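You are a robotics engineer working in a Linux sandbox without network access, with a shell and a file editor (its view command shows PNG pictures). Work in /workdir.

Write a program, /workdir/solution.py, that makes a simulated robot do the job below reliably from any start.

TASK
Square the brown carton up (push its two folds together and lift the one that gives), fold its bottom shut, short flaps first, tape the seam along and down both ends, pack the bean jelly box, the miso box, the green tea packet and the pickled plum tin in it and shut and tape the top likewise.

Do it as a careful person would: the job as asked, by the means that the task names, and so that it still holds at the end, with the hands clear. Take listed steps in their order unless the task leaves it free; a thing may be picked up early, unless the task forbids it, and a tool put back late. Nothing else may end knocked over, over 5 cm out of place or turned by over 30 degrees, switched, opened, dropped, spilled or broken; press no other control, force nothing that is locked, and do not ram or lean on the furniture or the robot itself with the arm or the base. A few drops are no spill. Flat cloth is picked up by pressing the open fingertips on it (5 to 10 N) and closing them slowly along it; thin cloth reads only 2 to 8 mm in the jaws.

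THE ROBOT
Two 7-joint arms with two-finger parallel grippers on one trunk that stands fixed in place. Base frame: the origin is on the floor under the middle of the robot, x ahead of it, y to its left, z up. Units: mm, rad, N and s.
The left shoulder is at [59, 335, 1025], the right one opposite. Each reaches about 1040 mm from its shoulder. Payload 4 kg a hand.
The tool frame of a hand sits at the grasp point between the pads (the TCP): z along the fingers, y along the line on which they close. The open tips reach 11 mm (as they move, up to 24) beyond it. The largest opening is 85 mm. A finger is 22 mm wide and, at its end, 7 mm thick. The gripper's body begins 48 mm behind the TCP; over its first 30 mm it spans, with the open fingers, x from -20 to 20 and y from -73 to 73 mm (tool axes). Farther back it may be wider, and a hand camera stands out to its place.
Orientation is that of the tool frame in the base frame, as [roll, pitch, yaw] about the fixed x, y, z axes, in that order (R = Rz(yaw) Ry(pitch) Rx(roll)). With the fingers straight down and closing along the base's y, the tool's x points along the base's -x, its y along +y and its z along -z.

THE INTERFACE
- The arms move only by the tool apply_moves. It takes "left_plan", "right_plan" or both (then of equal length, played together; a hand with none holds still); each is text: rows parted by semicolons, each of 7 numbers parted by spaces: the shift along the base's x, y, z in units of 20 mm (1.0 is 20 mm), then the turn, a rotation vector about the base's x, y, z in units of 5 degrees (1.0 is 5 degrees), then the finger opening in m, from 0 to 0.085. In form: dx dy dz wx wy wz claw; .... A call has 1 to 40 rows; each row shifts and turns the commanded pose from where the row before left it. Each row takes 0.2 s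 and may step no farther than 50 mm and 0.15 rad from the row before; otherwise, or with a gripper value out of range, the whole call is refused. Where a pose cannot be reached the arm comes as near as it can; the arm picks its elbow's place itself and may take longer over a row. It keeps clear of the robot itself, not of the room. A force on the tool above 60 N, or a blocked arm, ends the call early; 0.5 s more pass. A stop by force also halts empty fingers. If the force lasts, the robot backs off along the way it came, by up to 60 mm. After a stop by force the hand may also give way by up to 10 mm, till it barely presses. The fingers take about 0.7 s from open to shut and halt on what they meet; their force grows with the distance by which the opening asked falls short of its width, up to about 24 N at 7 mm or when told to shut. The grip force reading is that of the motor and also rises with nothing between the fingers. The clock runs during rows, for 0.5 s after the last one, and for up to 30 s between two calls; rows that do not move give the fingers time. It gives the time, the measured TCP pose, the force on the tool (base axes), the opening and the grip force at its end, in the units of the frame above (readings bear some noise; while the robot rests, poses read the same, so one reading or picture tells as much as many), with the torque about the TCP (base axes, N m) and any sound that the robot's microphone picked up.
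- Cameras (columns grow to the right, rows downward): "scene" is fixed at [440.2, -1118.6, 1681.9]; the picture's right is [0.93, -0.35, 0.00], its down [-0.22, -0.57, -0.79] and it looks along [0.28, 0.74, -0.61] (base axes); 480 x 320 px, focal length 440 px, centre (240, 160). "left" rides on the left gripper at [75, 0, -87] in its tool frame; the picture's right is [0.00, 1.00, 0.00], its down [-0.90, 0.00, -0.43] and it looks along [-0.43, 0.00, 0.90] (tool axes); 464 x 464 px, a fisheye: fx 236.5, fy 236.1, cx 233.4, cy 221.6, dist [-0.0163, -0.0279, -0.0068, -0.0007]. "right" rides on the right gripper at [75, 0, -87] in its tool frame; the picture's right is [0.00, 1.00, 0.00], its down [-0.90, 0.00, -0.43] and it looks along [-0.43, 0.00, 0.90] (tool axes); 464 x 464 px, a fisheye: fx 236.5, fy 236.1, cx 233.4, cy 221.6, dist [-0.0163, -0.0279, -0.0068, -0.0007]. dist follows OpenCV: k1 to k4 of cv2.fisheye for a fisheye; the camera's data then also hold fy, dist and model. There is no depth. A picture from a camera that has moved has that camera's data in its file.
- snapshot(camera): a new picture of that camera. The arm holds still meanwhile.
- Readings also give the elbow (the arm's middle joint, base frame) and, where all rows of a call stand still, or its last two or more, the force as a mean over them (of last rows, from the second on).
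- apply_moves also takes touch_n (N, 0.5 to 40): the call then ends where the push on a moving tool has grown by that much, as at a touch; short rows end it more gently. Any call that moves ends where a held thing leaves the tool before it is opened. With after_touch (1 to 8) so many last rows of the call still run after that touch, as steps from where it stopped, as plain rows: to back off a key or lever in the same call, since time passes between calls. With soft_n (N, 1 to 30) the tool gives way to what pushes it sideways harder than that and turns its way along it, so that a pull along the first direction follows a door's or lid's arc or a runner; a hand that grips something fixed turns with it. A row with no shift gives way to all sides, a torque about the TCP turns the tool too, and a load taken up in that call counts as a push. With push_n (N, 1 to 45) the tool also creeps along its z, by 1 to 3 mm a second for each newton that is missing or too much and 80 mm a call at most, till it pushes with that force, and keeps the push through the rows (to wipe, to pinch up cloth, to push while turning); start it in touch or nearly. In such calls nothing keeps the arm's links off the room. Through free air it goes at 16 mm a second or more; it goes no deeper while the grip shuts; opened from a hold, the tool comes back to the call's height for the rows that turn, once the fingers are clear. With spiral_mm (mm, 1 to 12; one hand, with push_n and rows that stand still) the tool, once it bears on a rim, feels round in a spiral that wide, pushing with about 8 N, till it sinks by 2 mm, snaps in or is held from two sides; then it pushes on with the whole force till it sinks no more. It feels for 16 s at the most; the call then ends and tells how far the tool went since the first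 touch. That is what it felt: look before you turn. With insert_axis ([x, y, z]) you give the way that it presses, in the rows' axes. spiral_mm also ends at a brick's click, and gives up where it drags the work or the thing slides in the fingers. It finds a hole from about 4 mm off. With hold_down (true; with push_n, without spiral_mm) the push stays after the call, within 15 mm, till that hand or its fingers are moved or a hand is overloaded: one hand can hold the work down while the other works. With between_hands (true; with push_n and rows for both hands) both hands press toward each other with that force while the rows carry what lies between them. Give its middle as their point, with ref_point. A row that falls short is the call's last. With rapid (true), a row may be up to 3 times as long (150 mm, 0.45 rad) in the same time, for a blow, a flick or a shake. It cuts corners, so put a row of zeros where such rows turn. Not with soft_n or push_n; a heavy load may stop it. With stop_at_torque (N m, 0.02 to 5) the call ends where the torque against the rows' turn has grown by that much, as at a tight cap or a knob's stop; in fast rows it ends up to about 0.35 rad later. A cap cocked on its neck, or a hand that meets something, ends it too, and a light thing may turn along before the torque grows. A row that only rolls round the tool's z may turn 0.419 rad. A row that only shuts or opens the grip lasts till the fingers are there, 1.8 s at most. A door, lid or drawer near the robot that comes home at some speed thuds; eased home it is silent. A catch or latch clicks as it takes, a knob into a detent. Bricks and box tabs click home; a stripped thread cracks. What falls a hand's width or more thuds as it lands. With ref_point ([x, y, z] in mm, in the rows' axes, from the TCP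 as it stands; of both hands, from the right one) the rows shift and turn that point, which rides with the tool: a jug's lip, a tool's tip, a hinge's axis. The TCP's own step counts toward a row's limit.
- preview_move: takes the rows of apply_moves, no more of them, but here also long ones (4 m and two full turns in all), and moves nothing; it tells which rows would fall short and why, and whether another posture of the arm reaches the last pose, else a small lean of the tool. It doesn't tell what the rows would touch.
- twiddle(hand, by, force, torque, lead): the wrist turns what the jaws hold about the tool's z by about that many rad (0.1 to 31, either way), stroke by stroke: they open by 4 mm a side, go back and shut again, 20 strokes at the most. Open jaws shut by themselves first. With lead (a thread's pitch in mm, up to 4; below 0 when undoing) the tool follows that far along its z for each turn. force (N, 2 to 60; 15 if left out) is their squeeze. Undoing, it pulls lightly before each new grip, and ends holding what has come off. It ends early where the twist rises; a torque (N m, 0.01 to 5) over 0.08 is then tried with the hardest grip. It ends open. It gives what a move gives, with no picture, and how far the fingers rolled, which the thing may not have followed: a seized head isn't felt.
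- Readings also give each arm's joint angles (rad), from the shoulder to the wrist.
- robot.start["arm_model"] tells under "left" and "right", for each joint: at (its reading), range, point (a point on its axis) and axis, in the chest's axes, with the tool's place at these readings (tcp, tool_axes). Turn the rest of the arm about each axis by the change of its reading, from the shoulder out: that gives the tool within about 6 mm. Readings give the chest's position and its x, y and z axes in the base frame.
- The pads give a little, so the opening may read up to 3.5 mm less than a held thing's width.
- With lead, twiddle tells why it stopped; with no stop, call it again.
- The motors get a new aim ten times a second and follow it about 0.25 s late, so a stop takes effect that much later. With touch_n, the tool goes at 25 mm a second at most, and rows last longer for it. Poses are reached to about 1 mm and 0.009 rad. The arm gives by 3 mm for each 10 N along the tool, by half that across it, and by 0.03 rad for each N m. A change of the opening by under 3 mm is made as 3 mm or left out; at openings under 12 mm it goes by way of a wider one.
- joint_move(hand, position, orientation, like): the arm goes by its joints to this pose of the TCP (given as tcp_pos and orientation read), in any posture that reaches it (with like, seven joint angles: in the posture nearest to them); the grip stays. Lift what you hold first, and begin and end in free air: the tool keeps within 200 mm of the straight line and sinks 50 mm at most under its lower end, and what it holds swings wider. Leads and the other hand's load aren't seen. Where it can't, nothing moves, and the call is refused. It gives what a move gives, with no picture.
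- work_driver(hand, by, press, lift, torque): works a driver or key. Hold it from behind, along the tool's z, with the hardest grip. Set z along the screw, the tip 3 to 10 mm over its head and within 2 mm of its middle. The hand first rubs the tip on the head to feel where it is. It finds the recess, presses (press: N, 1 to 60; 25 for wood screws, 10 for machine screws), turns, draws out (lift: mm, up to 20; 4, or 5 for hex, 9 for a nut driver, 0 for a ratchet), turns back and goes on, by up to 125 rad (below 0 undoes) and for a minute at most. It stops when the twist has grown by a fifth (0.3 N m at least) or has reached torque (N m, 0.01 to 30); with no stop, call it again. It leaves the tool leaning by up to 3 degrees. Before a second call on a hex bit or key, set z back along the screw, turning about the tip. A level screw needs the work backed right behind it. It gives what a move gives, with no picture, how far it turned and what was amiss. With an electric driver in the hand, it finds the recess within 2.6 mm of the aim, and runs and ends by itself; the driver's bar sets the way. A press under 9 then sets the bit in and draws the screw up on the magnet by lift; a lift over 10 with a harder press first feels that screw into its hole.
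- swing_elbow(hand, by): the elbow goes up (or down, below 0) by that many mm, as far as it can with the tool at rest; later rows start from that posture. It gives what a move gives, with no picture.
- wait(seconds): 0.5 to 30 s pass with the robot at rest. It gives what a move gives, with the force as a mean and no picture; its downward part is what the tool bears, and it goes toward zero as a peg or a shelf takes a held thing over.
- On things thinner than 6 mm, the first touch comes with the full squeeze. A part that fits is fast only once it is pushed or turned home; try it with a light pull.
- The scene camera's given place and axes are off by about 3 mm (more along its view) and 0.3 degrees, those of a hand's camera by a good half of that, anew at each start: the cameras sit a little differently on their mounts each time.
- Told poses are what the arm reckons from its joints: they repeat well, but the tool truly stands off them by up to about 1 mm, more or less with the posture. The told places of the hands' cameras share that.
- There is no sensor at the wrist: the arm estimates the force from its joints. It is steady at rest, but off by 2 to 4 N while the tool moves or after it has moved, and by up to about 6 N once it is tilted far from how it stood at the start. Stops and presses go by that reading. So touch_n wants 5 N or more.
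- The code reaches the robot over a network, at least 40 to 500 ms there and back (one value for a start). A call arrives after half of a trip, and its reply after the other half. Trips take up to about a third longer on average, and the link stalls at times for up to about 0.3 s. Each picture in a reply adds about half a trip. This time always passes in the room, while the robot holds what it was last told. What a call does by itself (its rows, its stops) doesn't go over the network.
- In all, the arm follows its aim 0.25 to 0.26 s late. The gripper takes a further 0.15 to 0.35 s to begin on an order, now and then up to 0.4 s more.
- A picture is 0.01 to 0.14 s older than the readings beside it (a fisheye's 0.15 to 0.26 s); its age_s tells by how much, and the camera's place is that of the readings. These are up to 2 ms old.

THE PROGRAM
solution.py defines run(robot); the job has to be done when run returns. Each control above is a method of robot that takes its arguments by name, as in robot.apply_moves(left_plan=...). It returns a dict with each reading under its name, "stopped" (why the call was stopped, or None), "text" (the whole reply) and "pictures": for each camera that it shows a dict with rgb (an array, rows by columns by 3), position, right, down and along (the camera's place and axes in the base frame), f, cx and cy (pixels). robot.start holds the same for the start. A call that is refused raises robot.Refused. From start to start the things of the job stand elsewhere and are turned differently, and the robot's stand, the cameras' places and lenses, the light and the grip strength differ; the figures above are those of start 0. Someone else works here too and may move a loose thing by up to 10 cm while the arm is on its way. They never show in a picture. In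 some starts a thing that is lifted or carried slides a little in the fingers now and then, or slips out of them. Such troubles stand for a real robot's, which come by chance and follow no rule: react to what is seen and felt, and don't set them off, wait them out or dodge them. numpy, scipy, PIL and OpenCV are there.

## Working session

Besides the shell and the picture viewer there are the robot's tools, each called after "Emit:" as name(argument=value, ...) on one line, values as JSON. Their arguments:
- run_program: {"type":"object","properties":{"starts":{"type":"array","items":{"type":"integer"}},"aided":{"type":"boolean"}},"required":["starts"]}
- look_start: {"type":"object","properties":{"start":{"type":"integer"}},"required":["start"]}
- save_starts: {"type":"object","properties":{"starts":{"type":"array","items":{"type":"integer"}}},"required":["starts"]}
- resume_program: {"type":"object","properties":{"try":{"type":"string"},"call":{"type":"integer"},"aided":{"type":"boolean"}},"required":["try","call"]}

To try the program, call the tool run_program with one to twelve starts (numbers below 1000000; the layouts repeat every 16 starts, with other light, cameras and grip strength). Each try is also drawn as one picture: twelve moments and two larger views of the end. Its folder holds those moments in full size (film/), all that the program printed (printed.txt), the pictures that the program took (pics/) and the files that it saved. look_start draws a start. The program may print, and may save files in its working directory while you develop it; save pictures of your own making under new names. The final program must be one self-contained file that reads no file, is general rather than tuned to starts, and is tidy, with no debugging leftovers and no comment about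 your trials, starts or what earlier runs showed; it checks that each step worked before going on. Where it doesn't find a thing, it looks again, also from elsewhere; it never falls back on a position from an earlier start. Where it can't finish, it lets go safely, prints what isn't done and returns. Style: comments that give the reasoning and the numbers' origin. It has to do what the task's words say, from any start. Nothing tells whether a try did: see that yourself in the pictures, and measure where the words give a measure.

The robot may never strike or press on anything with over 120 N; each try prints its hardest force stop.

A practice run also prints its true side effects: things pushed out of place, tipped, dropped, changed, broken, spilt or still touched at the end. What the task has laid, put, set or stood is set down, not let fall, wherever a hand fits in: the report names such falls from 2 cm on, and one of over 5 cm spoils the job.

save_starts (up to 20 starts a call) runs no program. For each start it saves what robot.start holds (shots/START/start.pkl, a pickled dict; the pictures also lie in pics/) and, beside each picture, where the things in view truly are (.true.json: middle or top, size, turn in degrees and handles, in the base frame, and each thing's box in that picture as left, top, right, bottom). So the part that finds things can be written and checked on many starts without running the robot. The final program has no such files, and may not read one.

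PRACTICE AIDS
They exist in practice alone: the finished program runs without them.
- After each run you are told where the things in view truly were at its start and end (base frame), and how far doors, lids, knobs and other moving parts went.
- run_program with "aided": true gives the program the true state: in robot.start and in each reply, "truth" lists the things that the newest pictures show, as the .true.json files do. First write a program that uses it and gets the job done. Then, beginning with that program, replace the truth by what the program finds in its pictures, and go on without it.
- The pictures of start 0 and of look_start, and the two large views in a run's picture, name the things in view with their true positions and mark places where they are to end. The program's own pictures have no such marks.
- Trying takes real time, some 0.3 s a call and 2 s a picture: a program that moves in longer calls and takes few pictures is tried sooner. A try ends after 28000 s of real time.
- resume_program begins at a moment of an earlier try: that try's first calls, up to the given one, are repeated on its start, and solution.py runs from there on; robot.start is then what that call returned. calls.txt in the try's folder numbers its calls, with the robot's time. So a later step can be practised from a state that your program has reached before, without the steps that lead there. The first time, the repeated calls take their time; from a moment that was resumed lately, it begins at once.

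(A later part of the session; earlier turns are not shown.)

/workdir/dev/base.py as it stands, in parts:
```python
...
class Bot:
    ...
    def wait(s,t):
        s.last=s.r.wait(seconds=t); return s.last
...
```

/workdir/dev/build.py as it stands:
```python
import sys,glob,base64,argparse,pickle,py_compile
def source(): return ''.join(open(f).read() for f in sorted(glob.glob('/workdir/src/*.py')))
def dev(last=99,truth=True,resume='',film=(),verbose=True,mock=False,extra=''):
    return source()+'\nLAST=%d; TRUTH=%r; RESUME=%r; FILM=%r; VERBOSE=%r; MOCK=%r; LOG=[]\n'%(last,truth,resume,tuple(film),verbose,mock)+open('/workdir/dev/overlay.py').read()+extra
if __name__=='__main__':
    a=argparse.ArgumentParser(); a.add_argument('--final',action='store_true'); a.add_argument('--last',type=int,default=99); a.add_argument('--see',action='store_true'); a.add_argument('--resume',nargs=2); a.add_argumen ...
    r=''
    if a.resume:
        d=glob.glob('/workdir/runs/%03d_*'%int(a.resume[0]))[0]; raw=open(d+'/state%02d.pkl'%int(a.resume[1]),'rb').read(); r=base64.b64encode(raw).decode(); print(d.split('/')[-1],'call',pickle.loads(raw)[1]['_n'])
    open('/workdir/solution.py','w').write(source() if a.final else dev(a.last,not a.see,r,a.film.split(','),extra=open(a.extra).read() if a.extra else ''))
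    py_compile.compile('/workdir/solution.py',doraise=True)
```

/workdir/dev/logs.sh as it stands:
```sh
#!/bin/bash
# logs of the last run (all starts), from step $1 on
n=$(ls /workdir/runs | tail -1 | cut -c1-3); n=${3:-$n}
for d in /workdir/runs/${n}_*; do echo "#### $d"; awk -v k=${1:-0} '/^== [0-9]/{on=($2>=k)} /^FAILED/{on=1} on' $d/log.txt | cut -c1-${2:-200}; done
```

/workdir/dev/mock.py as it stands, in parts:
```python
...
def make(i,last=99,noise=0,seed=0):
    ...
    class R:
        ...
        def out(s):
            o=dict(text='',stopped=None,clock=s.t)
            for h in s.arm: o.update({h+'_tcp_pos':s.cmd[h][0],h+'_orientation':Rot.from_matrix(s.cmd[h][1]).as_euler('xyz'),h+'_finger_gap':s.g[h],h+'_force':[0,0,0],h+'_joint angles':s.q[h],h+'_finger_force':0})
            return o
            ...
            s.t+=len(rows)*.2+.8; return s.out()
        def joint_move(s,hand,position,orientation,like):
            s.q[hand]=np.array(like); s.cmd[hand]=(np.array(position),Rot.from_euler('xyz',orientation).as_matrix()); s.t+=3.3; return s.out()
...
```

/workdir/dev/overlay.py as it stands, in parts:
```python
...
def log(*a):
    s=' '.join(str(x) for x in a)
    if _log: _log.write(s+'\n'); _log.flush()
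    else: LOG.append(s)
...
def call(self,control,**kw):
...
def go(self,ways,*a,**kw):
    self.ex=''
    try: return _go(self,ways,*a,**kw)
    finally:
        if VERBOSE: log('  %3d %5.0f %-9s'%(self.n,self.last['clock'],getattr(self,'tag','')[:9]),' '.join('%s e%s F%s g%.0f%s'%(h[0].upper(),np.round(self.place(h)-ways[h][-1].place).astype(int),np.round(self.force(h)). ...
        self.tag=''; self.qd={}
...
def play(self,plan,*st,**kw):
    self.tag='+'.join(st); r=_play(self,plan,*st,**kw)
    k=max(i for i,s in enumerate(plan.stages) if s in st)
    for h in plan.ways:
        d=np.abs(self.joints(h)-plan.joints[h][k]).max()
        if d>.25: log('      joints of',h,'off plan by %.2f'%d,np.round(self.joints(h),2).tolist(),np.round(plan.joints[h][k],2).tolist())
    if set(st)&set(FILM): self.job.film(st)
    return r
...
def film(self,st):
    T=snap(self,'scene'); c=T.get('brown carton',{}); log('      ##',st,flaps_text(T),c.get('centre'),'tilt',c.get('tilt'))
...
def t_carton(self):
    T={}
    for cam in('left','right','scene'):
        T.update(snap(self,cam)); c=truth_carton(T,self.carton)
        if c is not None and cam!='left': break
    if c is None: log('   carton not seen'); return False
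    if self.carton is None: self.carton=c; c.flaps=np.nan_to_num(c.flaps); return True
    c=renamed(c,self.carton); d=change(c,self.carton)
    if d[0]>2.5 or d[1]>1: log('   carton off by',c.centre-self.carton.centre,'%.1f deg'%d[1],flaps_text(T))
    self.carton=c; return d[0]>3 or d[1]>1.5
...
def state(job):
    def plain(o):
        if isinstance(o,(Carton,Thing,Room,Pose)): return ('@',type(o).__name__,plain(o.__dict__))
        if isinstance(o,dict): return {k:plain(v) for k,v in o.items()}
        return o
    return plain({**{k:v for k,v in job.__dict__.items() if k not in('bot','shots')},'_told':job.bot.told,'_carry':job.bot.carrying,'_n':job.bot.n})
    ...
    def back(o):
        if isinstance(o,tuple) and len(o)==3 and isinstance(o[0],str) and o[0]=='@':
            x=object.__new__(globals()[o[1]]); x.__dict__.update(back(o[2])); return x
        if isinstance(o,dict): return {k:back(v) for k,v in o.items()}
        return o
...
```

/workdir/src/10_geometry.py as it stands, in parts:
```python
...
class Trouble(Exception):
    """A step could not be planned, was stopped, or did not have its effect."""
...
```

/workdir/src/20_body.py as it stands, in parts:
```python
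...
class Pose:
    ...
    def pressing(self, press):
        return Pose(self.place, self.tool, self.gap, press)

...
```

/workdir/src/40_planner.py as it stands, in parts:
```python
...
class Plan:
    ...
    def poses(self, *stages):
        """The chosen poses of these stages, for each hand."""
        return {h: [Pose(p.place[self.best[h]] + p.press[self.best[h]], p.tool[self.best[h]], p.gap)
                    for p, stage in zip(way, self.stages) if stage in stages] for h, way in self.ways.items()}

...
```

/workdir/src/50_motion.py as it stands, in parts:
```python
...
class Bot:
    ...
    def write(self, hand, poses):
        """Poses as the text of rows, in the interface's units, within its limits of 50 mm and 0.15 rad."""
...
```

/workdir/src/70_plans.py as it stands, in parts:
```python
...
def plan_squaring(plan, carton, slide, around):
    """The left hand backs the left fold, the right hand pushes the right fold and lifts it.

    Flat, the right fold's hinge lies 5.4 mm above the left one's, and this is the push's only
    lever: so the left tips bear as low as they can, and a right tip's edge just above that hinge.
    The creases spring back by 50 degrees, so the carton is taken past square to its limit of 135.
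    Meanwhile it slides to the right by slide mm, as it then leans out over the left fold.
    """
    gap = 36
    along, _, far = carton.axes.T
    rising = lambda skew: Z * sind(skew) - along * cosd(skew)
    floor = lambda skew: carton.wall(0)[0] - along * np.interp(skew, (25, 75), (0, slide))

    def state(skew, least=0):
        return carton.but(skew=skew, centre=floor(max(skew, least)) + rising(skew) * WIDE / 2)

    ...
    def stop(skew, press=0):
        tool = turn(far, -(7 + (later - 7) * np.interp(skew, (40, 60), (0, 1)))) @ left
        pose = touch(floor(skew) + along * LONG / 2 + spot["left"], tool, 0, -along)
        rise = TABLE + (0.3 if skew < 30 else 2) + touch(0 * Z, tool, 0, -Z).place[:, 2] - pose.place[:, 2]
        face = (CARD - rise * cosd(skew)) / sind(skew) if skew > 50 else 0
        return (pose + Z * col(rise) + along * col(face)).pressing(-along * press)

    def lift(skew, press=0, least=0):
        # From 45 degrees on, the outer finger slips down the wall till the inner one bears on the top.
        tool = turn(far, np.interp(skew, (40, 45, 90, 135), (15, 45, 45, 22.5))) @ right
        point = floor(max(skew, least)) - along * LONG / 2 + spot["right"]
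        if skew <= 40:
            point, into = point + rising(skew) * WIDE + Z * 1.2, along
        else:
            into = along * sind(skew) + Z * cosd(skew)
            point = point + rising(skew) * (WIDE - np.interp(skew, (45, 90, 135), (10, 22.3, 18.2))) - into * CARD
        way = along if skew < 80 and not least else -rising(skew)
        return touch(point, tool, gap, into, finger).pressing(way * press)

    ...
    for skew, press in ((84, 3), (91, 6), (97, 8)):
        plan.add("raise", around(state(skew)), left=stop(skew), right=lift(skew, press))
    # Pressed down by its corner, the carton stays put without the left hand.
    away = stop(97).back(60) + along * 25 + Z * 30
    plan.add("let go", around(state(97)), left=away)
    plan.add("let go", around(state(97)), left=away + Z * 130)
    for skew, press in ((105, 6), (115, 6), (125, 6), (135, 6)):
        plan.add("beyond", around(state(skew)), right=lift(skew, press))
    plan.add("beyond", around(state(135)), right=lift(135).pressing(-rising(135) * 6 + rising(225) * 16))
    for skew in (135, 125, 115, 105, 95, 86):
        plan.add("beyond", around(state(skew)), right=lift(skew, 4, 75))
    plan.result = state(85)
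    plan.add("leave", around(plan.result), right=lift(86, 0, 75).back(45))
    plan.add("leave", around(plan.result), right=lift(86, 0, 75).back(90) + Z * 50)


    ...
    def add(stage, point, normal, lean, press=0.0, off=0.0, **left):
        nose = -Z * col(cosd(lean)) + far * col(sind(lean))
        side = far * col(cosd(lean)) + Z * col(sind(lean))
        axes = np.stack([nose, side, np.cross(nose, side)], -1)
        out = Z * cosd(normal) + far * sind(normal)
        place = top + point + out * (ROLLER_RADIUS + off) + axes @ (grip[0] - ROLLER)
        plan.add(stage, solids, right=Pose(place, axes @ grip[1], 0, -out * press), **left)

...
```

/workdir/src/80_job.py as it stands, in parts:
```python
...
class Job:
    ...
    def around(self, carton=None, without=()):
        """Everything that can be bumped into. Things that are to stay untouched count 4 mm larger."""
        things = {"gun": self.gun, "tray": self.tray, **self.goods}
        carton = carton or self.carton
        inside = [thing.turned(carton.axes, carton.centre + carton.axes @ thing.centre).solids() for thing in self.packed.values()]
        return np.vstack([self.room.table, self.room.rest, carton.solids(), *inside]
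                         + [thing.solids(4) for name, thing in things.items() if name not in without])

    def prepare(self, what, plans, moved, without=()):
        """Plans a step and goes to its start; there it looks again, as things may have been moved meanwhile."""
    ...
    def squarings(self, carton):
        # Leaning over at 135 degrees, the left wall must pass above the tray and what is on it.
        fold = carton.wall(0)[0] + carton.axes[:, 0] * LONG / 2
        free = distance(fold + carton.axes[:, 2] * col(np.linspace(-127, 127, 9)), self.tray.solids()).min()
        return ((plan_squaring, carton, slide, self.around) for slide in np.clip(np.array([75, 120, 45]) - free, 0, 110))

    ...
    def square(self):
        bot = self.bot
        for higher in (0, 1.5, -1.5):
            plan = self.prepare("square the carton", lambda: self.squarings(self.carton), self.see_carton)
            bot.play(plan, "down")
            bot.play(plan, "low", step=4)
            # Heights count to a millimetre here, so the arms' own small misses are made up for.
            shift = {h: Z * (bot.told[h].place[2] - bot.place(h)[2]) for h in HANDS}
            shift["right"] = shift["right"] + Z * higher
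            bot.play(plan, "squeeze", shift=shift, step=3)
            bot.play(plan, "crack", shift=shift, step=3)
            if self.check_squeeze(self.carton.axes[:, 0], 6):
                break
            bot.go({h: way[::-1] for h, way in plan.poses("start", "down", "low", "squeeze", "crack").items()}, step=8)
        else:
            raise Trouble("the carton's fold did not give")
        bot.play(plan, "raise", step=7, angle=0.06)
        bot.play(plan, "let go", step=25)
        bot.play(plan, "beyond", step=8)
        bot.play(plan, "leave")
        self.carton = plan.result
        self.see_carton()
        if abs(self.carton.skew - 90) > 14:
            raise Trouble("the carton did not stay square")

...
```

Emit:
run_program(starts=[4,1], aided=true)

```text
start 4: the program ran to its end; ended at 172 s after 71 calls; force stops 0; side effects: carton right bottom is still touched; picture: runs/027_start4/film.png
truly, at the start (base frame, mm): brown carton middle [657.0, -30.0, 742.0], turned -94.0 degrees; bean jelly box middle [741.0, 259.0, 758.0], turned -91.0 degrees; brown carton inside top [613.0, -27.0, 818.0], turned -94.0 degrees; miso box middle [664.0, 301.0, 764.0], turned -91.0 degrees; green tea packet middle [582.0, 302.0, 762.0], turned -91.0 degrees; pickled plum tin middle [618.0, 205.0, 765.0], turned -91.0 degrees; brown carton back bottom flap middle [558.0, -173.0, 751.0], turned to 0.0 degrees (shut 90.0, open 0.0); brown carton front bottom flap middle [569.0, -24.0, 742.0], turned to 0.0 degrees (shut 90.0, open 0.0); brown carton back wall middle [647.0, -180.0, 751.0], turned to 178.0 degrees (shut 90.0, open 0.0); green tray middle [659.0, 261.0, 747.0], turned -91.0 degrees; brown carton left bottom flap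 middle [575.0, 11.0, 748.0], turned to 0.0 degrees (shut 90.0, open 0.0); brown carton left wall middle [660.0, 5.0, 748.0], turned to 2.0 degrees (shut 90.0, open 0.0); brown carton back top flap middle [735.0, -186.0, 751.0], turned to 0.0 degrees (shut 90.0, open 0.0); brown carton front top flap middle [746.0, -36.0, 742.0], turned to 0.0 degrees (shut 90.0, open 0.0); brown carton left top flap middle [745.0, -1.0, 748.0], turned to 0.0 degrees (shut 90.0, open 0.0); red tape gun middle [705.0, -434.0, 769.0], turned -8.0 degrees
truly, at the end (base frame, mm): brown carton middle [602.0, -63.0, 866.0], turned -18.0 degrees; bean jelly box middle [741.0, 259.0, 758.0], turned -91.0 degrees; brown carton inside top [626.0, 11.0, 911.0], turned -18.0 degrees; miso box middle [664.0, 301.0, 764.0], turned -91.0 degrees; green tea packet middle [582.0, 302.0, 762.0], turned -91.0 degrees; pickled plum tin middle [618.0, 205.0, 765.0], turned -91.0 degrees; brown carton right bottom flap middle [701.0, -11.0, 917.0], turned to 83.8 degrees (shut 90.0, open 0.0); brown carton front bottom flap middle [599.0, -72.0, 954.0], turned to -14.6 degrees (shut 90.0, open 0.0); brown carton back bottom flap middle [660.0, 91.0, 954.0], turned to -16.4 degrees (shut 90.0, open 0.0); brown carton left bottom flap middle [544.0, 36.0, 944.0], turned to 35.7 degrees (shut 90.0, open 0.0); brown carton back wall middle [657.0, 81.0, 866.0], turned to 93.1 degrees (shut 90.0, open 0.0); brown carton right wall middle [736.0, -25.0, 866.0], turned to 86.9 degrees (shut 90.0, open 0.0); brown carton left wall middle [523.0, 44.0, 866.0], turned to 86.9 degrees (shut 90.0, open 0.0); brown carton front top flap middle [602.0, -63.0, 778.0], turned to -1.3 degrees (shut 90.0, open 0.0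); brown carton back top flap middle [656.0, 79.0, 778.0], turned to 3.1 degrees (shut 90.0, open 0.0); brown carton left top flap middle [523.0, 44.0, 782.0], turned to 0.0 degrees (shut 90.0, open 0.0)
truly, parts that move: brown carton back bottom flap turns from 90 (shut) to 0 (open) degrees: 0 at the start, -33 to 0 on the way, -16.4 at the end; brown carton front bottom flap turns from 90 (shut) to 0 (open) degrees: 0 at the start, -31.8 to 0.2 on the way, -14.6 at the end; brown carton back wall turns from 90 (shut) to 0 (open) degrees: 178 at the start, 54 to 178 on the way, 93.1 at the end; brown carton left bottom flap turns from 90 (shut) to 0 (open) degrees: 0 at the start, 0 to 66.2 on the way, 35.7 at the end; brown carton left wall turns from 90 (shut) to 0 (open) degrees: 2 at the start, 2 to 126 on the way, 86.9 at the end; brown carton back top flap turns from 90 (shut) to 0 (open) degrees: 0 at the start, 0 to 3.2 on the way, 3.1 at the end; brown carton front top flap turns from 90 (shut) to 0 (open) degrees: 0 at the start, -1.3 to 0.5 on the way, -1.3 at the end; brown carton left top flap turns from 90 (shut) to 0 (open) degrees: 0 at the start, 0 to 0 on the way, 0 at the end

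start 1: the program ran to its end; ended at 163 s after 68 calls; force stops 0; side effects: carton left bottom is still touched; carton right bottom is still touched; picture: runs/027_start1/film.png
truly, at the start (base frame, mm): bean jelly box middle [635.0, 127.0, 758.0], turned 168.0 degrees; brown carton inside top [623.0, -94.0, 818.0], turned -104.0 degrees; miso box middle [691.0, 195.0, 764.0], turned 168.0 degrees; green tea packet middle [708.0, 275.0, 762.0], turned 168.0 degrees; pickled plum tin middle [606.0, 258.0, 765.0], turned 168.0 degrees; green tray middle [653.0, 207.0, 747.0], turned 168.0 degrees; brown carton back bottom flap middle [545.0, -230.0, 751.0], turned to 0.0 degrees (shut 90.0, open 0.0); brown carton front bottom flap middle [580.0, -84.0, 742.0], turned to 0.0 degrees (shut 90.0, open 0.0); brown carton back wall middle [631.0, -251.0, 751.0], turned to 178.0 degrees (shut 90.0, open 0.0); brown carton left bottom flap middle [592.0, -51.0, 748.0], turned to 0.0 degrees (shut 90.0, open 0.0); brown carton left wall middle [675.0, -71.0, 748.0], turned to 2.0 degrees (shut 90.0, open 0.0); brown carton back top flap middle [718.0, -271.0, 751.0], turned to 0.0 degrees (shut 90.0, open 0.0)
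truly, at the end (base frame, mm): brown carton middle [571.0, -139.0, 866.0], turned -32.0 degrees; bean jelly box middle [635.0, 127.0, 758.0], turned 168.0 degrees; brown carton inside top [612.0, -74.0, 911.0], turned -32.0 degrees; miso box middle [691.0, 195.0, 764.0], turned 168.0 degrees; green tea packet middle [708.0, 275.0, 762.0], turned 168.0 degrees; pickled plum tin middle [606.0, 258.0, 765.0], turned 168.0 degrees; brown carton left bottom flap middle [556.0, -58.0, 937.0], turned to 50.4 degrees (shut 90.0, open 0.0); brown carton right bottom flap middle [709.0, -129.0, 935.0], turned to 54.2 degrees (shut 90.0, open 0.0); brown carton left wall middle [539.0, -34.0, 866.0], turned to 67.3 degrees (shut 90.0, open 0.0); brown carton back bottom flap middle [705.0, -34.0, 951.0], turned to -27.7 degrees (shut 90.0, open 0.0); brown carton front bottom flap middle [562.0, -152.0, 952.0], turned to -24.0 degrees (shut 90.0, open 0.0); brown carton right wall middle [727.0, -154.0, 866.0], turned to 67.3 degrees (shut 90.0, open 0.0); brown carton back wall middle [695.0, -49.0, 866.0], turned to 112.7 degrees (shut 90.0, open 0.0); brown carton left top flap middle [539.0, -34.0, 781.0], turned to 0.0 degrees (shut 90.0, open 0.0); brown carton right top flap middle [727.0, -154.0, 781.0], turned to -0.2 degrees (shut 90.0, open 0.0); brown carton front top flap middle [570.0, -139.0, 778.0], turned to -1.0 degrees (shut 90.0, open 0.0)
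truly, parts that move: brown carton back bottom flap turns from 90 (shut) to 0 (open) degrees: 0 at the start, -27.7 to 0 on the way, -27.7 at the end; brown carton front bottom flap turns from 90 (shut) to 0 (open) degrees: 0 at the start, -24 to 1 on the way, -24 at the end; brown carton back wall turns from 90 (shut) to 0 (open) degrees: 178 at the start, 82.4 to 178 on the way, 112.7 at the end; brown carton left bottom flap turns from 90 (shut) to 0 (open) degrees: 0 at the start, 0 to 50.4 on the way, 50.4 at the end; brown carton left wall turns from 90 (shut) to 0 (open) degrees: 2 at the start, 2 to 97.6 on the way, 67.3 at the end; brown carton back top flap turns from 90 (shut) to 0 (open) degrees: 0 at the start, 0 to 0.3 on the way, 0.3 at the end; brown carton left top flap turns from 90 (shut) to 0 (open) degrees: 0 at the start, 0 to 0 on the way, 0 at the end; brown carton front top flap turns from 90 (shut) to 0 (open) degrees: 0 at the start, -1 to 0.3 on the way, -1 at the end
```

```bash
cd /workdir; dev/logs.sh 5
```

```text
#### /workdir/runs/027_start1
== 5 put it in place  call 42  t=108
 plan move the carton =1.00 1.00 0s ['r az-67 ln0']
   45   115           R e[1 0 1] F[ 2 -1  2] g30 
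   54   133 near      R e[ 0 -1  0] F[-1 -2  0] g30 
   55   134           R e[-1  0  0] F[-1 -1  0] g4 
   56   140 drag+set  R e[-1 -1  0] F[0 0 0] g4 
   57   141           R e[-1 -1  0] F[0 0 0] g30 
   58   143 leave     R e[-1  0  0] F[ 1  0 -1] g30 
   carton off by [-2.   1.5 -0. ] 0.3 deg lewa=67.9
== 6 shut the bottom  call 60  t=143
 plan fold the short flaps =1.00 1.00 1s ['r az-129 ln14', 'l az111 ln49']
   61   146           R e[-1  0  0] F[ 1  0 -1] g0 
   67   157 near      R e[0 0 1] F[ 1 -3  0] g0 L e[0 0 0] F[-1  1  3] g0 
   68   163 fold      R e[ 17 -20  38] F[ 0 -4  3] g0 L e[ 2  9 22] F[-5  5  7] g0 stopped in row 26 (right hand): the arm was blocked
FAILED 6 shut the bottom Trouble('a move was stopped: stopped in row 26 (right hand): the arm was blocked; the commanded pose is now the measured one') 
#### /workdir/runs/027_start4
== 5 put it in place  call 41  t=104
 plan move the carton =0.87 0.86>0.87 1s ['r az-59 ln3']
   46   118           R e[0 0 0] F[-3 -2  0] g30 
   52   129 near      R e[ 0  0 -1] F[0 0 0] g30 
   53   131           R e[0 0 0] F[0 0 0] g4 
   54   136 drag+set  R e[ 0 -1  0] F[-1 -1  0] g4 
   55   138           R e[ 0 -1  0] F[-1 -1  0] g30 
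   56   140 leave     R e[-1 -1  0] F[ 1 -1 -2] g30 
   carton off by [ 4.5 -4.3  0. ] 0.3 deg lewa=75
== 6 shut the bottom  call 58  t=140
 plan fold the short flaps =1.00 0.04>0.56>1.00 5s ['r az-120 ln16', 'l az150 ln51']
   59   146           R e[-1 -1  0] F[ 1 -1 -1] g0 
   66   159 near      R e[0 0 1] F[-1  0  0] g0 L e[-1 -1  0] F[-2 -2  0] g0 
   67   164 fold      R e[ 15 -14  31] F[ 12 -16  35] g0 L e[-1  4 14] F[-12  13  26] g0 
      ## ('fold',) lebofl=60.9 ribofl=64 lewa=71.6 frbofl=-29.3 babofl=-33 [596.0, -76.0, 866.0] tilt 90
   69   168 span      R e[ 15 -15  24] F[ 11 -16  23] g87 L e[ 0  5 20] F[-13  14  35] g0 
      ## ('span',) lebofl=66.2 ribofl=67 lewa=74.2 babofl=-32.6 frbofl=-31.8 batofl=3.2 [598.0, -78.0, 866.0] tilt 90
   71   172 leave     R e[1 0 5] F[-1 -1  6] g86 L e[-1 -1  0] F[ 0 -1 -1] g0 
 PLAN FAIL fold a long flap ['room:left>room:left']
      why: left reach 2500
FAILED 6 shut the bottom Trouble('no way to fold a long flap (no room for the left hand)') 
```

```bash
cd /workdir && for d in runs/027*; do sed -n '/^== 3/,/^== 5/p' $d/log.txt | cut -c1-170; done; ls runs/027_start4/film
```

```text
== 3 square the carton  call 5  t=5
 plan square the carton =0.75 0.74>0.74>0.75>0.75 11s ['l az91 ln33', 'r az-105 ln41']
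    6    20           L e[0 0 0] F[-1  0  0] g0 R e[0 0 0] F[ 0 -1  0] g36 
   16    42 down      L e[0 1 0] F[0 0 0] g0 R e[ 0 -1  0] F[ 0 -1  1] g36 
   17    43 low       L e[0 0 0] F[-1  0  1] g0 R e[0 0 0] F[ 0 -2  1] g36 
   18    46 squeeze   L e[ 4 13  0] F[ 2 13  3] g0 R e[ -2 -11   0] F[ -5 -15   2] g38 
   19    51 crack     L e[4 9 0] F[ 2 10  3] g0 R e[-1 -8 -1] F[ -3 -10   1] g38 
   20    59 raise     L e[1 1 0] F[ 0  2 -1] g0 R e[2 0 9] F[ 2 -5 13] g38 
   21    62 let go    L e[0 1 0] F[1 0 2] g0 R e[2 0 8] F[ 2 -4 12] g37 
   22    70 beyond    L e[0 0 0] F[0 0 2] g0 R e[ 0 -2  3] F[1 0 5] g36 
   23    72 leave     L e[0 0 0] F[0 0 2] g0 R e[ 0 -1  0] F[ 2 -2  1] g36 
   carton off by [ -3.2 -13.9  -1.2] 0.1 deg lewa=78.3
== 4 stand the carton bottom up  call 25  t=72
 plan turn the carton =1.00 1.00 0s ['r az-87 ln58', 'l az95 ln76']
   26    75           R e[ 0 -1  0] F[ 2 -2  1] g60 
   36    95 near      R e[0 0 0] F[ 2 -2  3] g60 L e[0 0 0] F[ 0 -1  6] g0 
   37    97 take      R e[ 0 -7 -1] F[ 1 -9  1] g60 L e[2 6 0] F[1 7 4] g0 
   38   104 turn      R e[-1 -3 -1] F[-1 -7  1] g60 L e[4 5 2] F[4 5 5] g0 
   39   106 set       R e[0 0 0] F[ 2 -2  2] g60 L e[0 0 0] F[ 0 -1  4] g0 
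   40   108 leave     R e[ 0 -1  1] F[ 2 -1  1] g60 L e[0 0 1] F[ 0 -1  4] g0 
   carton off by [-1.   3.9 -0.4] 3.2 deg lewa=66.9 frbofl=1
== 5 put it in place  call 42  t=108
== 3 square the carton  call 6  t=9
 plan square the carton =0.75 0.75>0.73>0.75>0.75 12s ['l az98 ln31', 'r az-93 ln41']
    7    26           L e[0 0 0] F[-2 -1 -1] g0 R e[0 1 0] F[-2  0  0] g36 
   17    48 down      L e[0 0 0] F[-2  0  0] g0 R e[0 0 0] F[-1  0  0] g36 
   18    49 low       L e[0 0 0] F[-2 -1  1] g0 R e[0 0 0] F[-1 -1  0] g36 
   19    51 squeeze   L e[ 3 12  0] F[-2 14  1] g0 R e[  0 -12   0] F[ -3 -14   1] g38 
   20    56 crack     L e[2 9 0] F[ 0 11  0] g0 R e[ 0 -9  1] F[ -3 -10   3] g38 
   21    65 raise     L e[-1 -1  0] F[-1  2 -2] g0 R e[1 3 7] F[-3 -2 12] g39 
   22    68 let go    L e[-2 -1  1] F[ 0 -1 -1] g0 R e[1 3 7] F[-2 -1 11] g38 
   24    76 beyond    L e[0 0 0] F[-1 -1  0] g0 R e[0 0 3] F[-2  0  6] g36 stopped in row 11 (right hand): the held thing left the tool
   25    79 leave     L e[0 0 0] F[-1 -1  0] g0 R e[0 0 0] F[-2 -1  1] g34 
   carton off by [ 0.6 -9.8 -1. ] 0.2 deg lewa=80.1
== 4 stand the carton bottom up  call 27  t=79
 plan turn the carton =1.00 1.00 1s ['r az-75 ln54', 'l az96 ln50']
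   28    81           R e[0 0 0] F[-2 -1  1] g60 
   35    91 near      R e[0 0 0] F[-2  0  1] g60 L e[-1  0 -1] F[-1  0  1] g0 
   36    93 take      R e[ 2 -7 -1] F[-3 -8  2] g61 L e[1 6 0] F[-4  9  2] g0 
   37   100 turn      R e[-1 -4 -1] F[ -7 -10   1] g60 L e[4 7 1] F[3 8 2] g0 
   38   102 set       R e[0 0 0] F[-3 -1  2] g59 L e[0 0 0] F[-1 -1  0] g0 
   39   104 leave     R e[0 0 0] F[-3 -1  0] g59 L e[0 0 0] F[-1  1 -1] g0 
== 5 put it in place  call 41  t=104
00_0s.png
01_10s.png
02_40s.png
03_51s.png
04_65s.png
05_76s.png
06_100s.png
07_116s.png
08_131s.png
09_146s.png
10_164s.png
11_172s.png
```

```bash
cd /workdir && cat > tmp/x1.py <<'E'
def square(self):
    bot=self.bot
    plan=self.prepare("square the carton", lambda: self.squarings(self.carton), self.see_carton)
    for s,k in(("down",20),("low",4),("squeeze",3),("crack",3),("raise",7),("let go",25)): bot.play(plan,s,step=k)
    P=plan.poses("beyond")["right"]; G=lambda ps,**k: bot.go({"right":ps},step=8,**k)
    al=self.carton.axes[:,0]; free=plan.poses("leave")["right"][0]
    for hold,extra in((0,0),(25,0),(0,10),(0,-1)):
        G(P[:4]); self.film('135'); G([P[4]+(al-Z)*extra*.7]); self.film('pressed')
        if hold: bot.call('wait',seconds=hold); self.film('held')
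        G(P[5:]); G([free]); self.film('free'); bot.call('wait',seconds=10); self.film('later'); G([P[-1]])
    raise Trouble('end')
Job.square=square
E
python3 dev/build.py --last 3 --extra tmp/x1.py
```

```text
(no output)
```

Emit:
run_program(starts=[1], aided=true)

```text
start 1: the program ran to its end; ended at 198 s after 68 calls; force stops 0; side effects: carton back is still touched; picture: runs/028_start1/film.png
truly, at the start (base frame, mm): bean jelly box middle [635.0, 127.0, 758.0], turned 168.0 degrees; brown carton inside top [623.0, -94.0, 818.0], turned -104.0 degrees; miso box middle [691.0, 195.0, 764.0], turned 168.0 degrees; green tea packet middle [708.0, 275.0, 762.0], turned 168.0 degrees; pickled plum tin middle [606.0, 258.0, 765.0], turned 168.0 degrees; green tray middle [653.0, 207.0, 747.0], turned 168.0 degrees; brown carton back bottom flap middle [545.0, -230.0, 751.0], turned to 0.0 degrees (shut 90.0, open 0.0); brown carton front bottom flap middle [580.0, -84.0, 742.0], turned to 0.0 degrees (shut 90.0, open 0.0); brown carton back wall middle [631.0, -251.0, 751.0], turned to 178.0 degrees (shut 90.0, open 0.0); brown carton left bottom flap middle [592.0, -51.0, 748.0], turned to 0.0 degrees (shut 90.0, open 0.0); brown carton left wall middle [675.0, -71.0, 748.0], turned to 2.0 degrees (shut 90.0, open 0.0); brown carton back top flap middle [718.0, -271.0, 751.0], turned to 0.0 degrees (shut 90.0, open 0.0)
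truly, at the end (base frame, mm): brown carton middle [670.0, -114.0, 742.0], turned -102.0 degrees; bean jelly box middle [635.0, 127.0, 758.0], turned 168.0 degrees; miso box middle [691.0, 195.0, 764.0], turned 168.0 degrees; green tea packet middle [708.0, 275.0, 762.0], turned 168.0 degrees; pickled plum tin middle [606.0, 258.0, 765.0], turned 168.0 degrees; brown carton right wall middle [646.0, -222.0, 819.0], turned to 90.8 degrees (shut 90.0, open 0.0); brown carton right bottom flap middle [563.0, -205.0, 818.0], turned to 0.0 degrees (shut 90.0, open 0.0); brown carton right top flap middle [729.0, -240.0, 818.0], turned to 0.0 degrees (shut 90.0, open 0.0); brown carton back wall middle [670.0, -112.0, 895.0], turned to 89.2 degrees (shut 90.0, open 0.0); brown carton back bottom flap middle [583.0, -93.0, 895.0], turned to 0.0 degrees (shut 90.0, open 0.0); brown carton back top flap middle [757.0, -131.0, 895.0], turned to 0.0 degrees (shut 90.0, open 0.0); brown carton left wall middle [693.0, -4.0, 819.0], turned to 90.8 degrees (shut 90.0, open 0.0); brown carton left top flap middle [776.0, -22.0, 819.0], turned to -0.0 degrees (shut 90.0, open 0.0); brown carton left bottom flap middle [610.0, 14.0, 819.0], turned to -0.0 degrees (shut 90.0, open 0.0); brown carton front bottom flap middle [583.0, -96.0, 742.0], turned to 0.7 degrees (shut 90.0, open 0.0); brown carton front top flap middle [756.0, -133.0, 742.0], turned to 0.1 degrees (shut 90.0, open 0.0)
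truly, parts that move: brown carton back bottom flap turns from 90 (shut) to 0 (open) degrees: 0 at the start, 0 to 0 on the way, 0 at the end; brown carton front bottom flap turns from 90 (shut) to 0 (open) degrees: 0 at the start, 0 to 0.7 on the way, 0.7 at the end; brown carton back wall turns from 90 (shut) to 0 (open) degrees: 178 at the start, 45 to 178 on the way, 89.2 at the end; brown carton left bottom flap turns from 90 (shut) to 0 (open) degrees: 0 at the start, 0 to 0 on the way, -0 at the end; brown carton left wall turns from 90 (shut) to 0 (open) degrees: 2 at the start, 2 to 135.1 on the way, 90.8 at the end; brown carton back top flap turns from 90 (shut) to 0 (open) degrees: 0 at the start, 0 to 0 on the way, 0 at the end; brown carton left top flap turns from 90 (shut) to 0 (open) degrees: 0 at the start, 0 to 0 on the way, -0 at the end; brown carton front top flap turns from 90 (shut) to 0 (open) degrees: 0 at the start, 0 to 0.1 on the way, 0.1 at the end
```

```bash
cd /workdir; dev/logs.sh 3 150
```

```text
#### /workdir/runs/028_start1
== 3 square the carton  call 5  t=6
 plan square the carton =0.75 0.74>0.74>0.75>0.75 13s ['l az91 ln33', 'r az-105 ln41']
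    6    24           L e[0 0 0] F[-1  0  0] g0 R e[0 0 0] F[0 0 0] g36 
   16    48 down      L e[0 0 1] F[-1  0  1] g0 R e[0 0 0] F[ 0 -2  1] g36 
   17    49 low       L e[0 0 0] F[0 0 0] g0 R e[0 0 0] F[ 0 -1  2] g36 
   18    51 squeeze   L e[ 4 12  0] F[ 3 14  3] g0 R e[ -2 -11   0] F[ -5 -15   2] g38 
   19    56 crack     L e[4 9 0] F[ 3 11  2] g0 R e[-1 -8  0] F[ -2 -10   0] g38 
   20    63 raise     L e[ 0  1 -1] F[0 1 2] g0 R e[2 0 8] F[ 3 -4 13] g38 
   21    66 let go    L e[0 1 0] F[-1 -1  1] g0 R e[2 0 8] F[ 3 -4 10] g37 
   23    70           R e[ 0 -1  4] F[-2 -3  6] g36 stopped in row 14 (right hand): the held thing left the tool
      ## 135 lewa=135 [665.0, -114.0, 742.0] tilt 0
   25    71           R e[ 3 -4 15] F[-4 -9 21] g37 
      ## pressed lewa=135 [670.0, -108.0, 742.0] tilt 0
   28    77           R e[ 1 -1  3] F[2 0 7] g36 stopped in row 4 (right hand): the held thing left the tool
   29    79           R e[0 0 0] F[ 2 -1  1] g36 
      ## free lewa=86.7 [666.0, -114.0, 742.0] tilt 0
      ## later lewa=86.7 [666.0, -114.0, 742.0] tilt 0
   33    92           R e[0 0 3] F[-1 -2  6] g36 
   34    97           R e[ 1 -1  4] F[ 0 -3  8] g36 
      ## 135 lewa=135 [667.0, -115.0, 742.0] tilt 0
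   36    98           R e[ 3 -5 15] F[-3 -9 22] g37 
      ## pressed lewa=135 [671.0, -109.0, 742.0] tilt 0
      ## held lewa=135 [672.0, -106.0, 742.0] tilt 0
   41   130           R e[ 1 -1  3] F[4 0 6] g36 stopped in row 3 (right hand): the held thing left the tool
   42   132           R e[1 0 0] F[ 2 -1  1] g36 
      ## free lewa=89.6 [666.0, -115.0, 742.0] tilt 0
      ## later lewa=89.6 [666.0, -115.0, 742.0] tilt 0
   46   145           R e[0 0 3] F[ 1 -4  6] g36 
   47   149           R e[ 1 -2  4] F[-1 -4  8] g36 
      ## 135 lewa=135 [669.0, -114.0, 742.0] tilt 0
   49   151           R e[ 5 -6 22] F[ -5 -12  30] g38 
      ## pressed lewa=135.1 [677.0, -103.0, 742.0] tilt 0
   52   157           R e[ 1 -1  3] F[ 4 -1  6] g36 stopped in row 4 (right hand): the held thing left the tool
   53   159           R e[1 0 0] F[2 0 1] g36 
      ## free lewa=89.2 [668.0, -114.0, 742.0] tilt 0
      ## later lewa=89.2 [668.0, -114.0, 742.0] tilt 0
   57   172           R e[1 0 3] F[ 1 -4  7] g36 
   58   176           R e[ 1 -2  4] F[ 0 -4  7] g36 
      ## 135 lewa=135 [671.0, -114.0, 742.0] tilt 0
   60   178           R e[ 3 -3 14] F[-3 -7 19] g38 
      ## pressed lewa=135 [676.0, -108.0, 742.0] tilt 0
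   63   183           R e[1 0 3] F[ 1 -1  4] g36 stopped in row 3 (right hand): the held thing left the tool
   64   185           R e[1 0 1] F[0 0 0] g36 
      ## free lewa=89.6 [670.0, -114.0, 742.0] tilt 0
      ## later lewa=89.6 [670.0, -114.0, 742.0] tilt 0
   68   198           R e[0 1 3] F[-1 -3  7] g36 
FAILED 3 square the carton Trouble('end') 
```

```bash
cd /workdir && python3 - <<'E'
p='src/70_plans.py'; s=open(p).read()
s=s.replace('''    plan.add("beyond", around(state(135)), right=lift(135).pressing(-rising(135) * 6 + rising(225) * 16))
    for skew in (135, 125, 115, 105, 95, 86):
        plan.add("beyond", around(state(skew)), right=lift(skew, 4, 75))
    plan.result = state(85)
    plan.add("leave", around(plan.result), right=lift(86, 0, 75).back(45))
    plan.add("leave", around(plan.result), right=lift(86, 0, 75).back(90) + Z * 50)
''','''    plan.add("beyond", around(state(135)), right=lift(135).pressing(-rising(135) * 6 + rising(225) * 8))
    for skew in (135, 125, 115, 105, 95, 88):
        plan.add("back", around(state(skew)), right=lift(skew, 4))
    plan.result = state(90)
    plan.add("leave", around(plan.result), right=lift(88).back(45))
    plan.add("leave", around(plan.result), right=lift(88).back(90) + Z * 50)
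''')
s=s.replace("def state(skew, least=0):","def state(skew):").replace("floor(max(skew, least))","floor(skew)").replace("def lift(skew, press=0, least=0):","def lift(skew, press=0):").replace("if skew < 80 and not least else","if skew < 80 else")
s=s.replace("The creases spring back by 50 degrees, so the carton is taken past square to its limit of 135.","The creases spring back by 45 degrees, so the carton is taken past square to its limit of 135.")
open(p,'w').write(s)
p='src/80_job.py'; s=open(p).read()
s=s.replace('''        bot.play(plan, "beyond", step=8)
''','''        bot.play(plan, "beyond", step=8)
        bot.call("wait", seconds=15)    # card creeps: the creases take their set only after some seconds
        bot.play(plan, "back", step=8)
''')
open(p,'w').write(s)
p='dev/overlay.py'; s=open(p).read()
s=s.replace("    if d[0]>2.5 or d[1]>1: log(","    if d[0]>2.5 or d[1]>1 or abs(c.skew-self.carton.skew)>1: log(")
open(p,'w').write(s)
p='dev/mock.py'; s=open(p).read()
s=s.replace("        def joint_move(","        def wait(s,seconds): s.t+=seconds; return s.out()\n        def joint_move(")
open(p,'w').write(s)
E
python3 dev/build.py --last 9 --film turn,fold,span,press,hold,on,off,cut
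```

```text
(no output)
```

Emit:
run_program(starts=[4,1], aided=true)

```text
start 4: the program ran to its end; ended at 424 s after 145 calls; force stops 0; side effects: none; picture: runs/029_start4/film.png
truly, at the start (base frame, mm): brown carton middle [657.0, -30.0, 742.0], turned -94.0 degrees; bean jelly box middle [741.0, 259.0, 758.0], turned -91.0 degrees; brown carton inside top [613.0, -27.0, 818.0], turned -94.0 degrees; miso box middle [664.0, 301.0, 764.0], turned -91.0 degrees; green tea packet middle [582.0, 302.0, 762.0], turned -91.0 degrees; pickled plum tin middle [618.0, 205.0, 765.0], turned -91.0 degrees; brown carton back bottom flap middle [558.0, -173.0, 751.0], turned to 0.0 degrees (shut 90.0, open 0.0); brown carton front bottom flap middle [569.0, -24.0, 742.0], turned to 0.0 degrees (shut 90.0, open 0.0); brown carton back wall middle [647.0, -180.0, 751.0], turned to 178.0 degrees (shut 90.0, open 0.0); green tray middle [659.0, 261.0, 747.0], turned -91.0 degrees; brown carton left bottom flap middle [575.0, 11.0, 748.0], turned to 0.0 degrees (shut 90.0, open 0.0); brown carton left wall middle [660.0, 5.0, 748.0], turned to 2.0 degrees (shut 90.0, open 0.0); brown carton back top flap middle [735.0, -186.0, 751.0], turned to 0.0 degrees (shut 90.0, open 0.0); brown carton front top flap middle [746.0, -36.0, 742.0], turned to 0.0 degrees (shut 90.0, open 0.0); brown carton left top flap middle [745.0, -1.0, 748.0], turned to 0.0 degrees (shut 90.0, open 0.0); red tape gun middle [705.0, -434.0, 769.0], turned -8.0 degrees
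truly, at the end (base frame, mm): brown carton middle [485.0, -235.0, 866.0], turned -29.0 degrees; bean jelly box middle [741.0, 259.0, 758.0], turned -91.0 degrees; brown carton inside top [522.0, -168.0, 911.0], turned -29.0 degrees; miso box middle [664.0, 301.0, 764.0], turned -91.0 degrees; green tea packet middle [582.0, 302.0, 762.0], turned -91.0 degrees; pickled plum tin middle [618.0, 205.0, 765.0], turned -91.0 degrees; red tape gun middle [706.0, -434.0, 769.0], turned -8.0 degrees; brown carton right wall middle [620.0, -222.0, 866.0], turned to 89.8 degrees (shut 90.0, open 0.0); brown carton right bottom flap middle [592.0, -207.0, 935.0], turned to 55.3 degrees (shut 90.0, open 0.0); brown carton front bottom flap middle [484.0, -236.0, 955.0], turned to -2.3 degrees (shut 90.0, open 0.0); brown carton right top flap middle [620.0, -222.0, 781.0], turned to 0.4 degrees (shut 90.0, open 0.0); brown carton front top flap middle [487.0, -231.0, 778.0], turned to 6.9 degrees (shut 90.0, open 0.0); yellow t-shirt middle [885.0, -608.0, 772.0], its own corners (two of the hem, then the upper outer ends) [[879.0, -529.0, 741.0], [888.0, -602.0, 741.0], [786.0, -657.0, 741.0], [961.0, -554.0, 741.0]], the middle of its top edge [861.0, -692.0, 745.0], 20% lying open; brown carton back bottom flap middle [558.0, -103.0, 955.0], turned to 4.3 degrees (shut 90.0, open 0.0); brown carton back wall middle [559.0, -101.0, 866.0], turned to 90.2 degrees (shut 90.0, open 0.0); brown carton left bottom flap middle [450.0, -128.0, 937.0], turned to 51.8 degrees (shut 90.0, open 0.0)
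truly, parts that move: brown carton back bottom flap turns from 90 (shut) to 0 (open) degrees: 0 at the start, -29 to 45.1 on the way, 4.3 at the end; brown carton front bottom flap turns from 90 (shut) to 0 (open) degrees: 0 at the start, -28.8 to 4.3 on the way, -2.3 at the end; brown carton back wall turns from 90 (shut) to 0 (open) degrees: 178 at the start, 45 to 178 on the way, 90.2 at the end; brown carton left bottom flap turns from 90 (shut) to 0 (open) degrees: 0 at the start, 0 to 84 on the way, 51.8 at the end; brown carton left wall turns from 90 (shut) to 0 (open) degrees: 2 at the start, 2 to 135 on the way, 89.8 at the end; brown carton back top flap turns from 90 (shut) to 0 (open) degrees: 0 at the start, -2.9 to 5.1 on the way, -1.3 at the end; brown carton front top flap turns from 90 (shut) to 0 (open) degrees: 0 at the start, -2.5 to 18.9 on the way, 6.9 at the end; brown carton left top flap turns from 90 (shut) to 0 (open) degrees: 0 at the start, 0 to 0 on the way, -0 at the end

start 1: the program ran to its end; ended at 310 s after 106 calls; force stops 0; side effects: carton on the floor; tape gun is still touched; picture: runs/029_start1/film.png
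truly, at the start (base frame, mm): bean jelly box middle [635.0, 127.0, 758.0], turned 168.0 degrees; brown carton inside top [623.0, -94.0, 818.0], turned -104.0 degrees; miso box middle [691.0, 195.0, 764.0], turned 168.0 degrees; green tea packet middle [708.0, 275.0, 762.0], turned 168.0 degrees; pickled plum tin middle [606.0, 258.0, 765.0], turned 168.0 degrees; green tray middle [653.0, 207.0, 747.0], turned 168.0 degrees; brown carton back bottom flap middle [545.0, -230.0, 751.0], turned to 0.0 degrees (shut 90.0, open 0.0); brown carton front bottom flap middle [580.0, -84.0, 742.0], turned to 0.0 degrees (shut 90.0, open 0.0); brown carton back wall middle [631.0, -251.0, 751.0], turned to 178.0 degrees (shut 90.0, open 0.0); brown carton left bottom flap middle [592.0, -51.0, 748.0], turned to 0.0 degrees (shut 90.0, open 0.0); brown carton left wall middle [675.0, -71.0, 748.0], turned to 2.0 degrees (shut 90.0, open 0.0); brown carton back top flap middle [718.0, -271.0, 751.0], turned to 0.0 degrees (shut 90.0, open 0.0)
truly, at the end (base frame, mm): brown carton middle [421.0, -192.0, 113.0], turned 118.0 degrees; bean jelly box middle [635.0, 127.0, 758.0], turned 168.0 degrees; miso box middle [691.0, 195.0, 764.0], turned 168.0 degrees; pickled plum tin middle [606.0, 258.0, 765.0], turned 168.0 degrees; red tape gun middle [671.0, -563.0, 1419.0], turned -44.0 degrees; green tray middle [653.0, 207.0, 747.0], turned 168.0 degrees; tea towel middle [896.0, 233.0, 757.0], its own corners [[934.0, 361.0, 741.0], [906.0, 267.0, 741.0], [786.0, 140.0, 741.0], [999.0, 177.0, 741.0]], 30% lying open
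truly, parts that move: brown carton back bottom flap turns from 90 (shut) to 0 (open) degrees: 0 at the start, -32.1 to 3 on the way, 3 at the end; brown carton front bottom flap turns from 90 (shut) to 0 (open) degrees: 0 at the start, -21.7 to 3.5 on the way, 3.5 at the end; brown carton back wall turns from 90 (shut) to 0 (open) degrees: 178 at the start, 45 to 178 on the way, 89.9 at the end; brown carton left bottom flap turns from 90 (shut) to 0 (open) degrees: 0 at the start, 0 to 67.8 on the way, 36.1 at the end; brown carton left wall turns from 90 (shut) to 0 (open) degrees: 2 at the start, 2 to 135 on the way, 90.1 at the end; brown carton back top flap turns from 90 (shut) to 0 (open) degrees: 0 at the start, -2.3 to 7.3 on the way, -0.6 at the end; brown carton left top flap turns from 90 (shut) to 0 (open) degrees: 0 at the start, 0 to 0 on the way, -0 at the end; brown carton front top flap turns from 90 (shut) to 0 (open) degrees: 0 at the start, -3.2 to 6 on the way, 3.4 at the end
```

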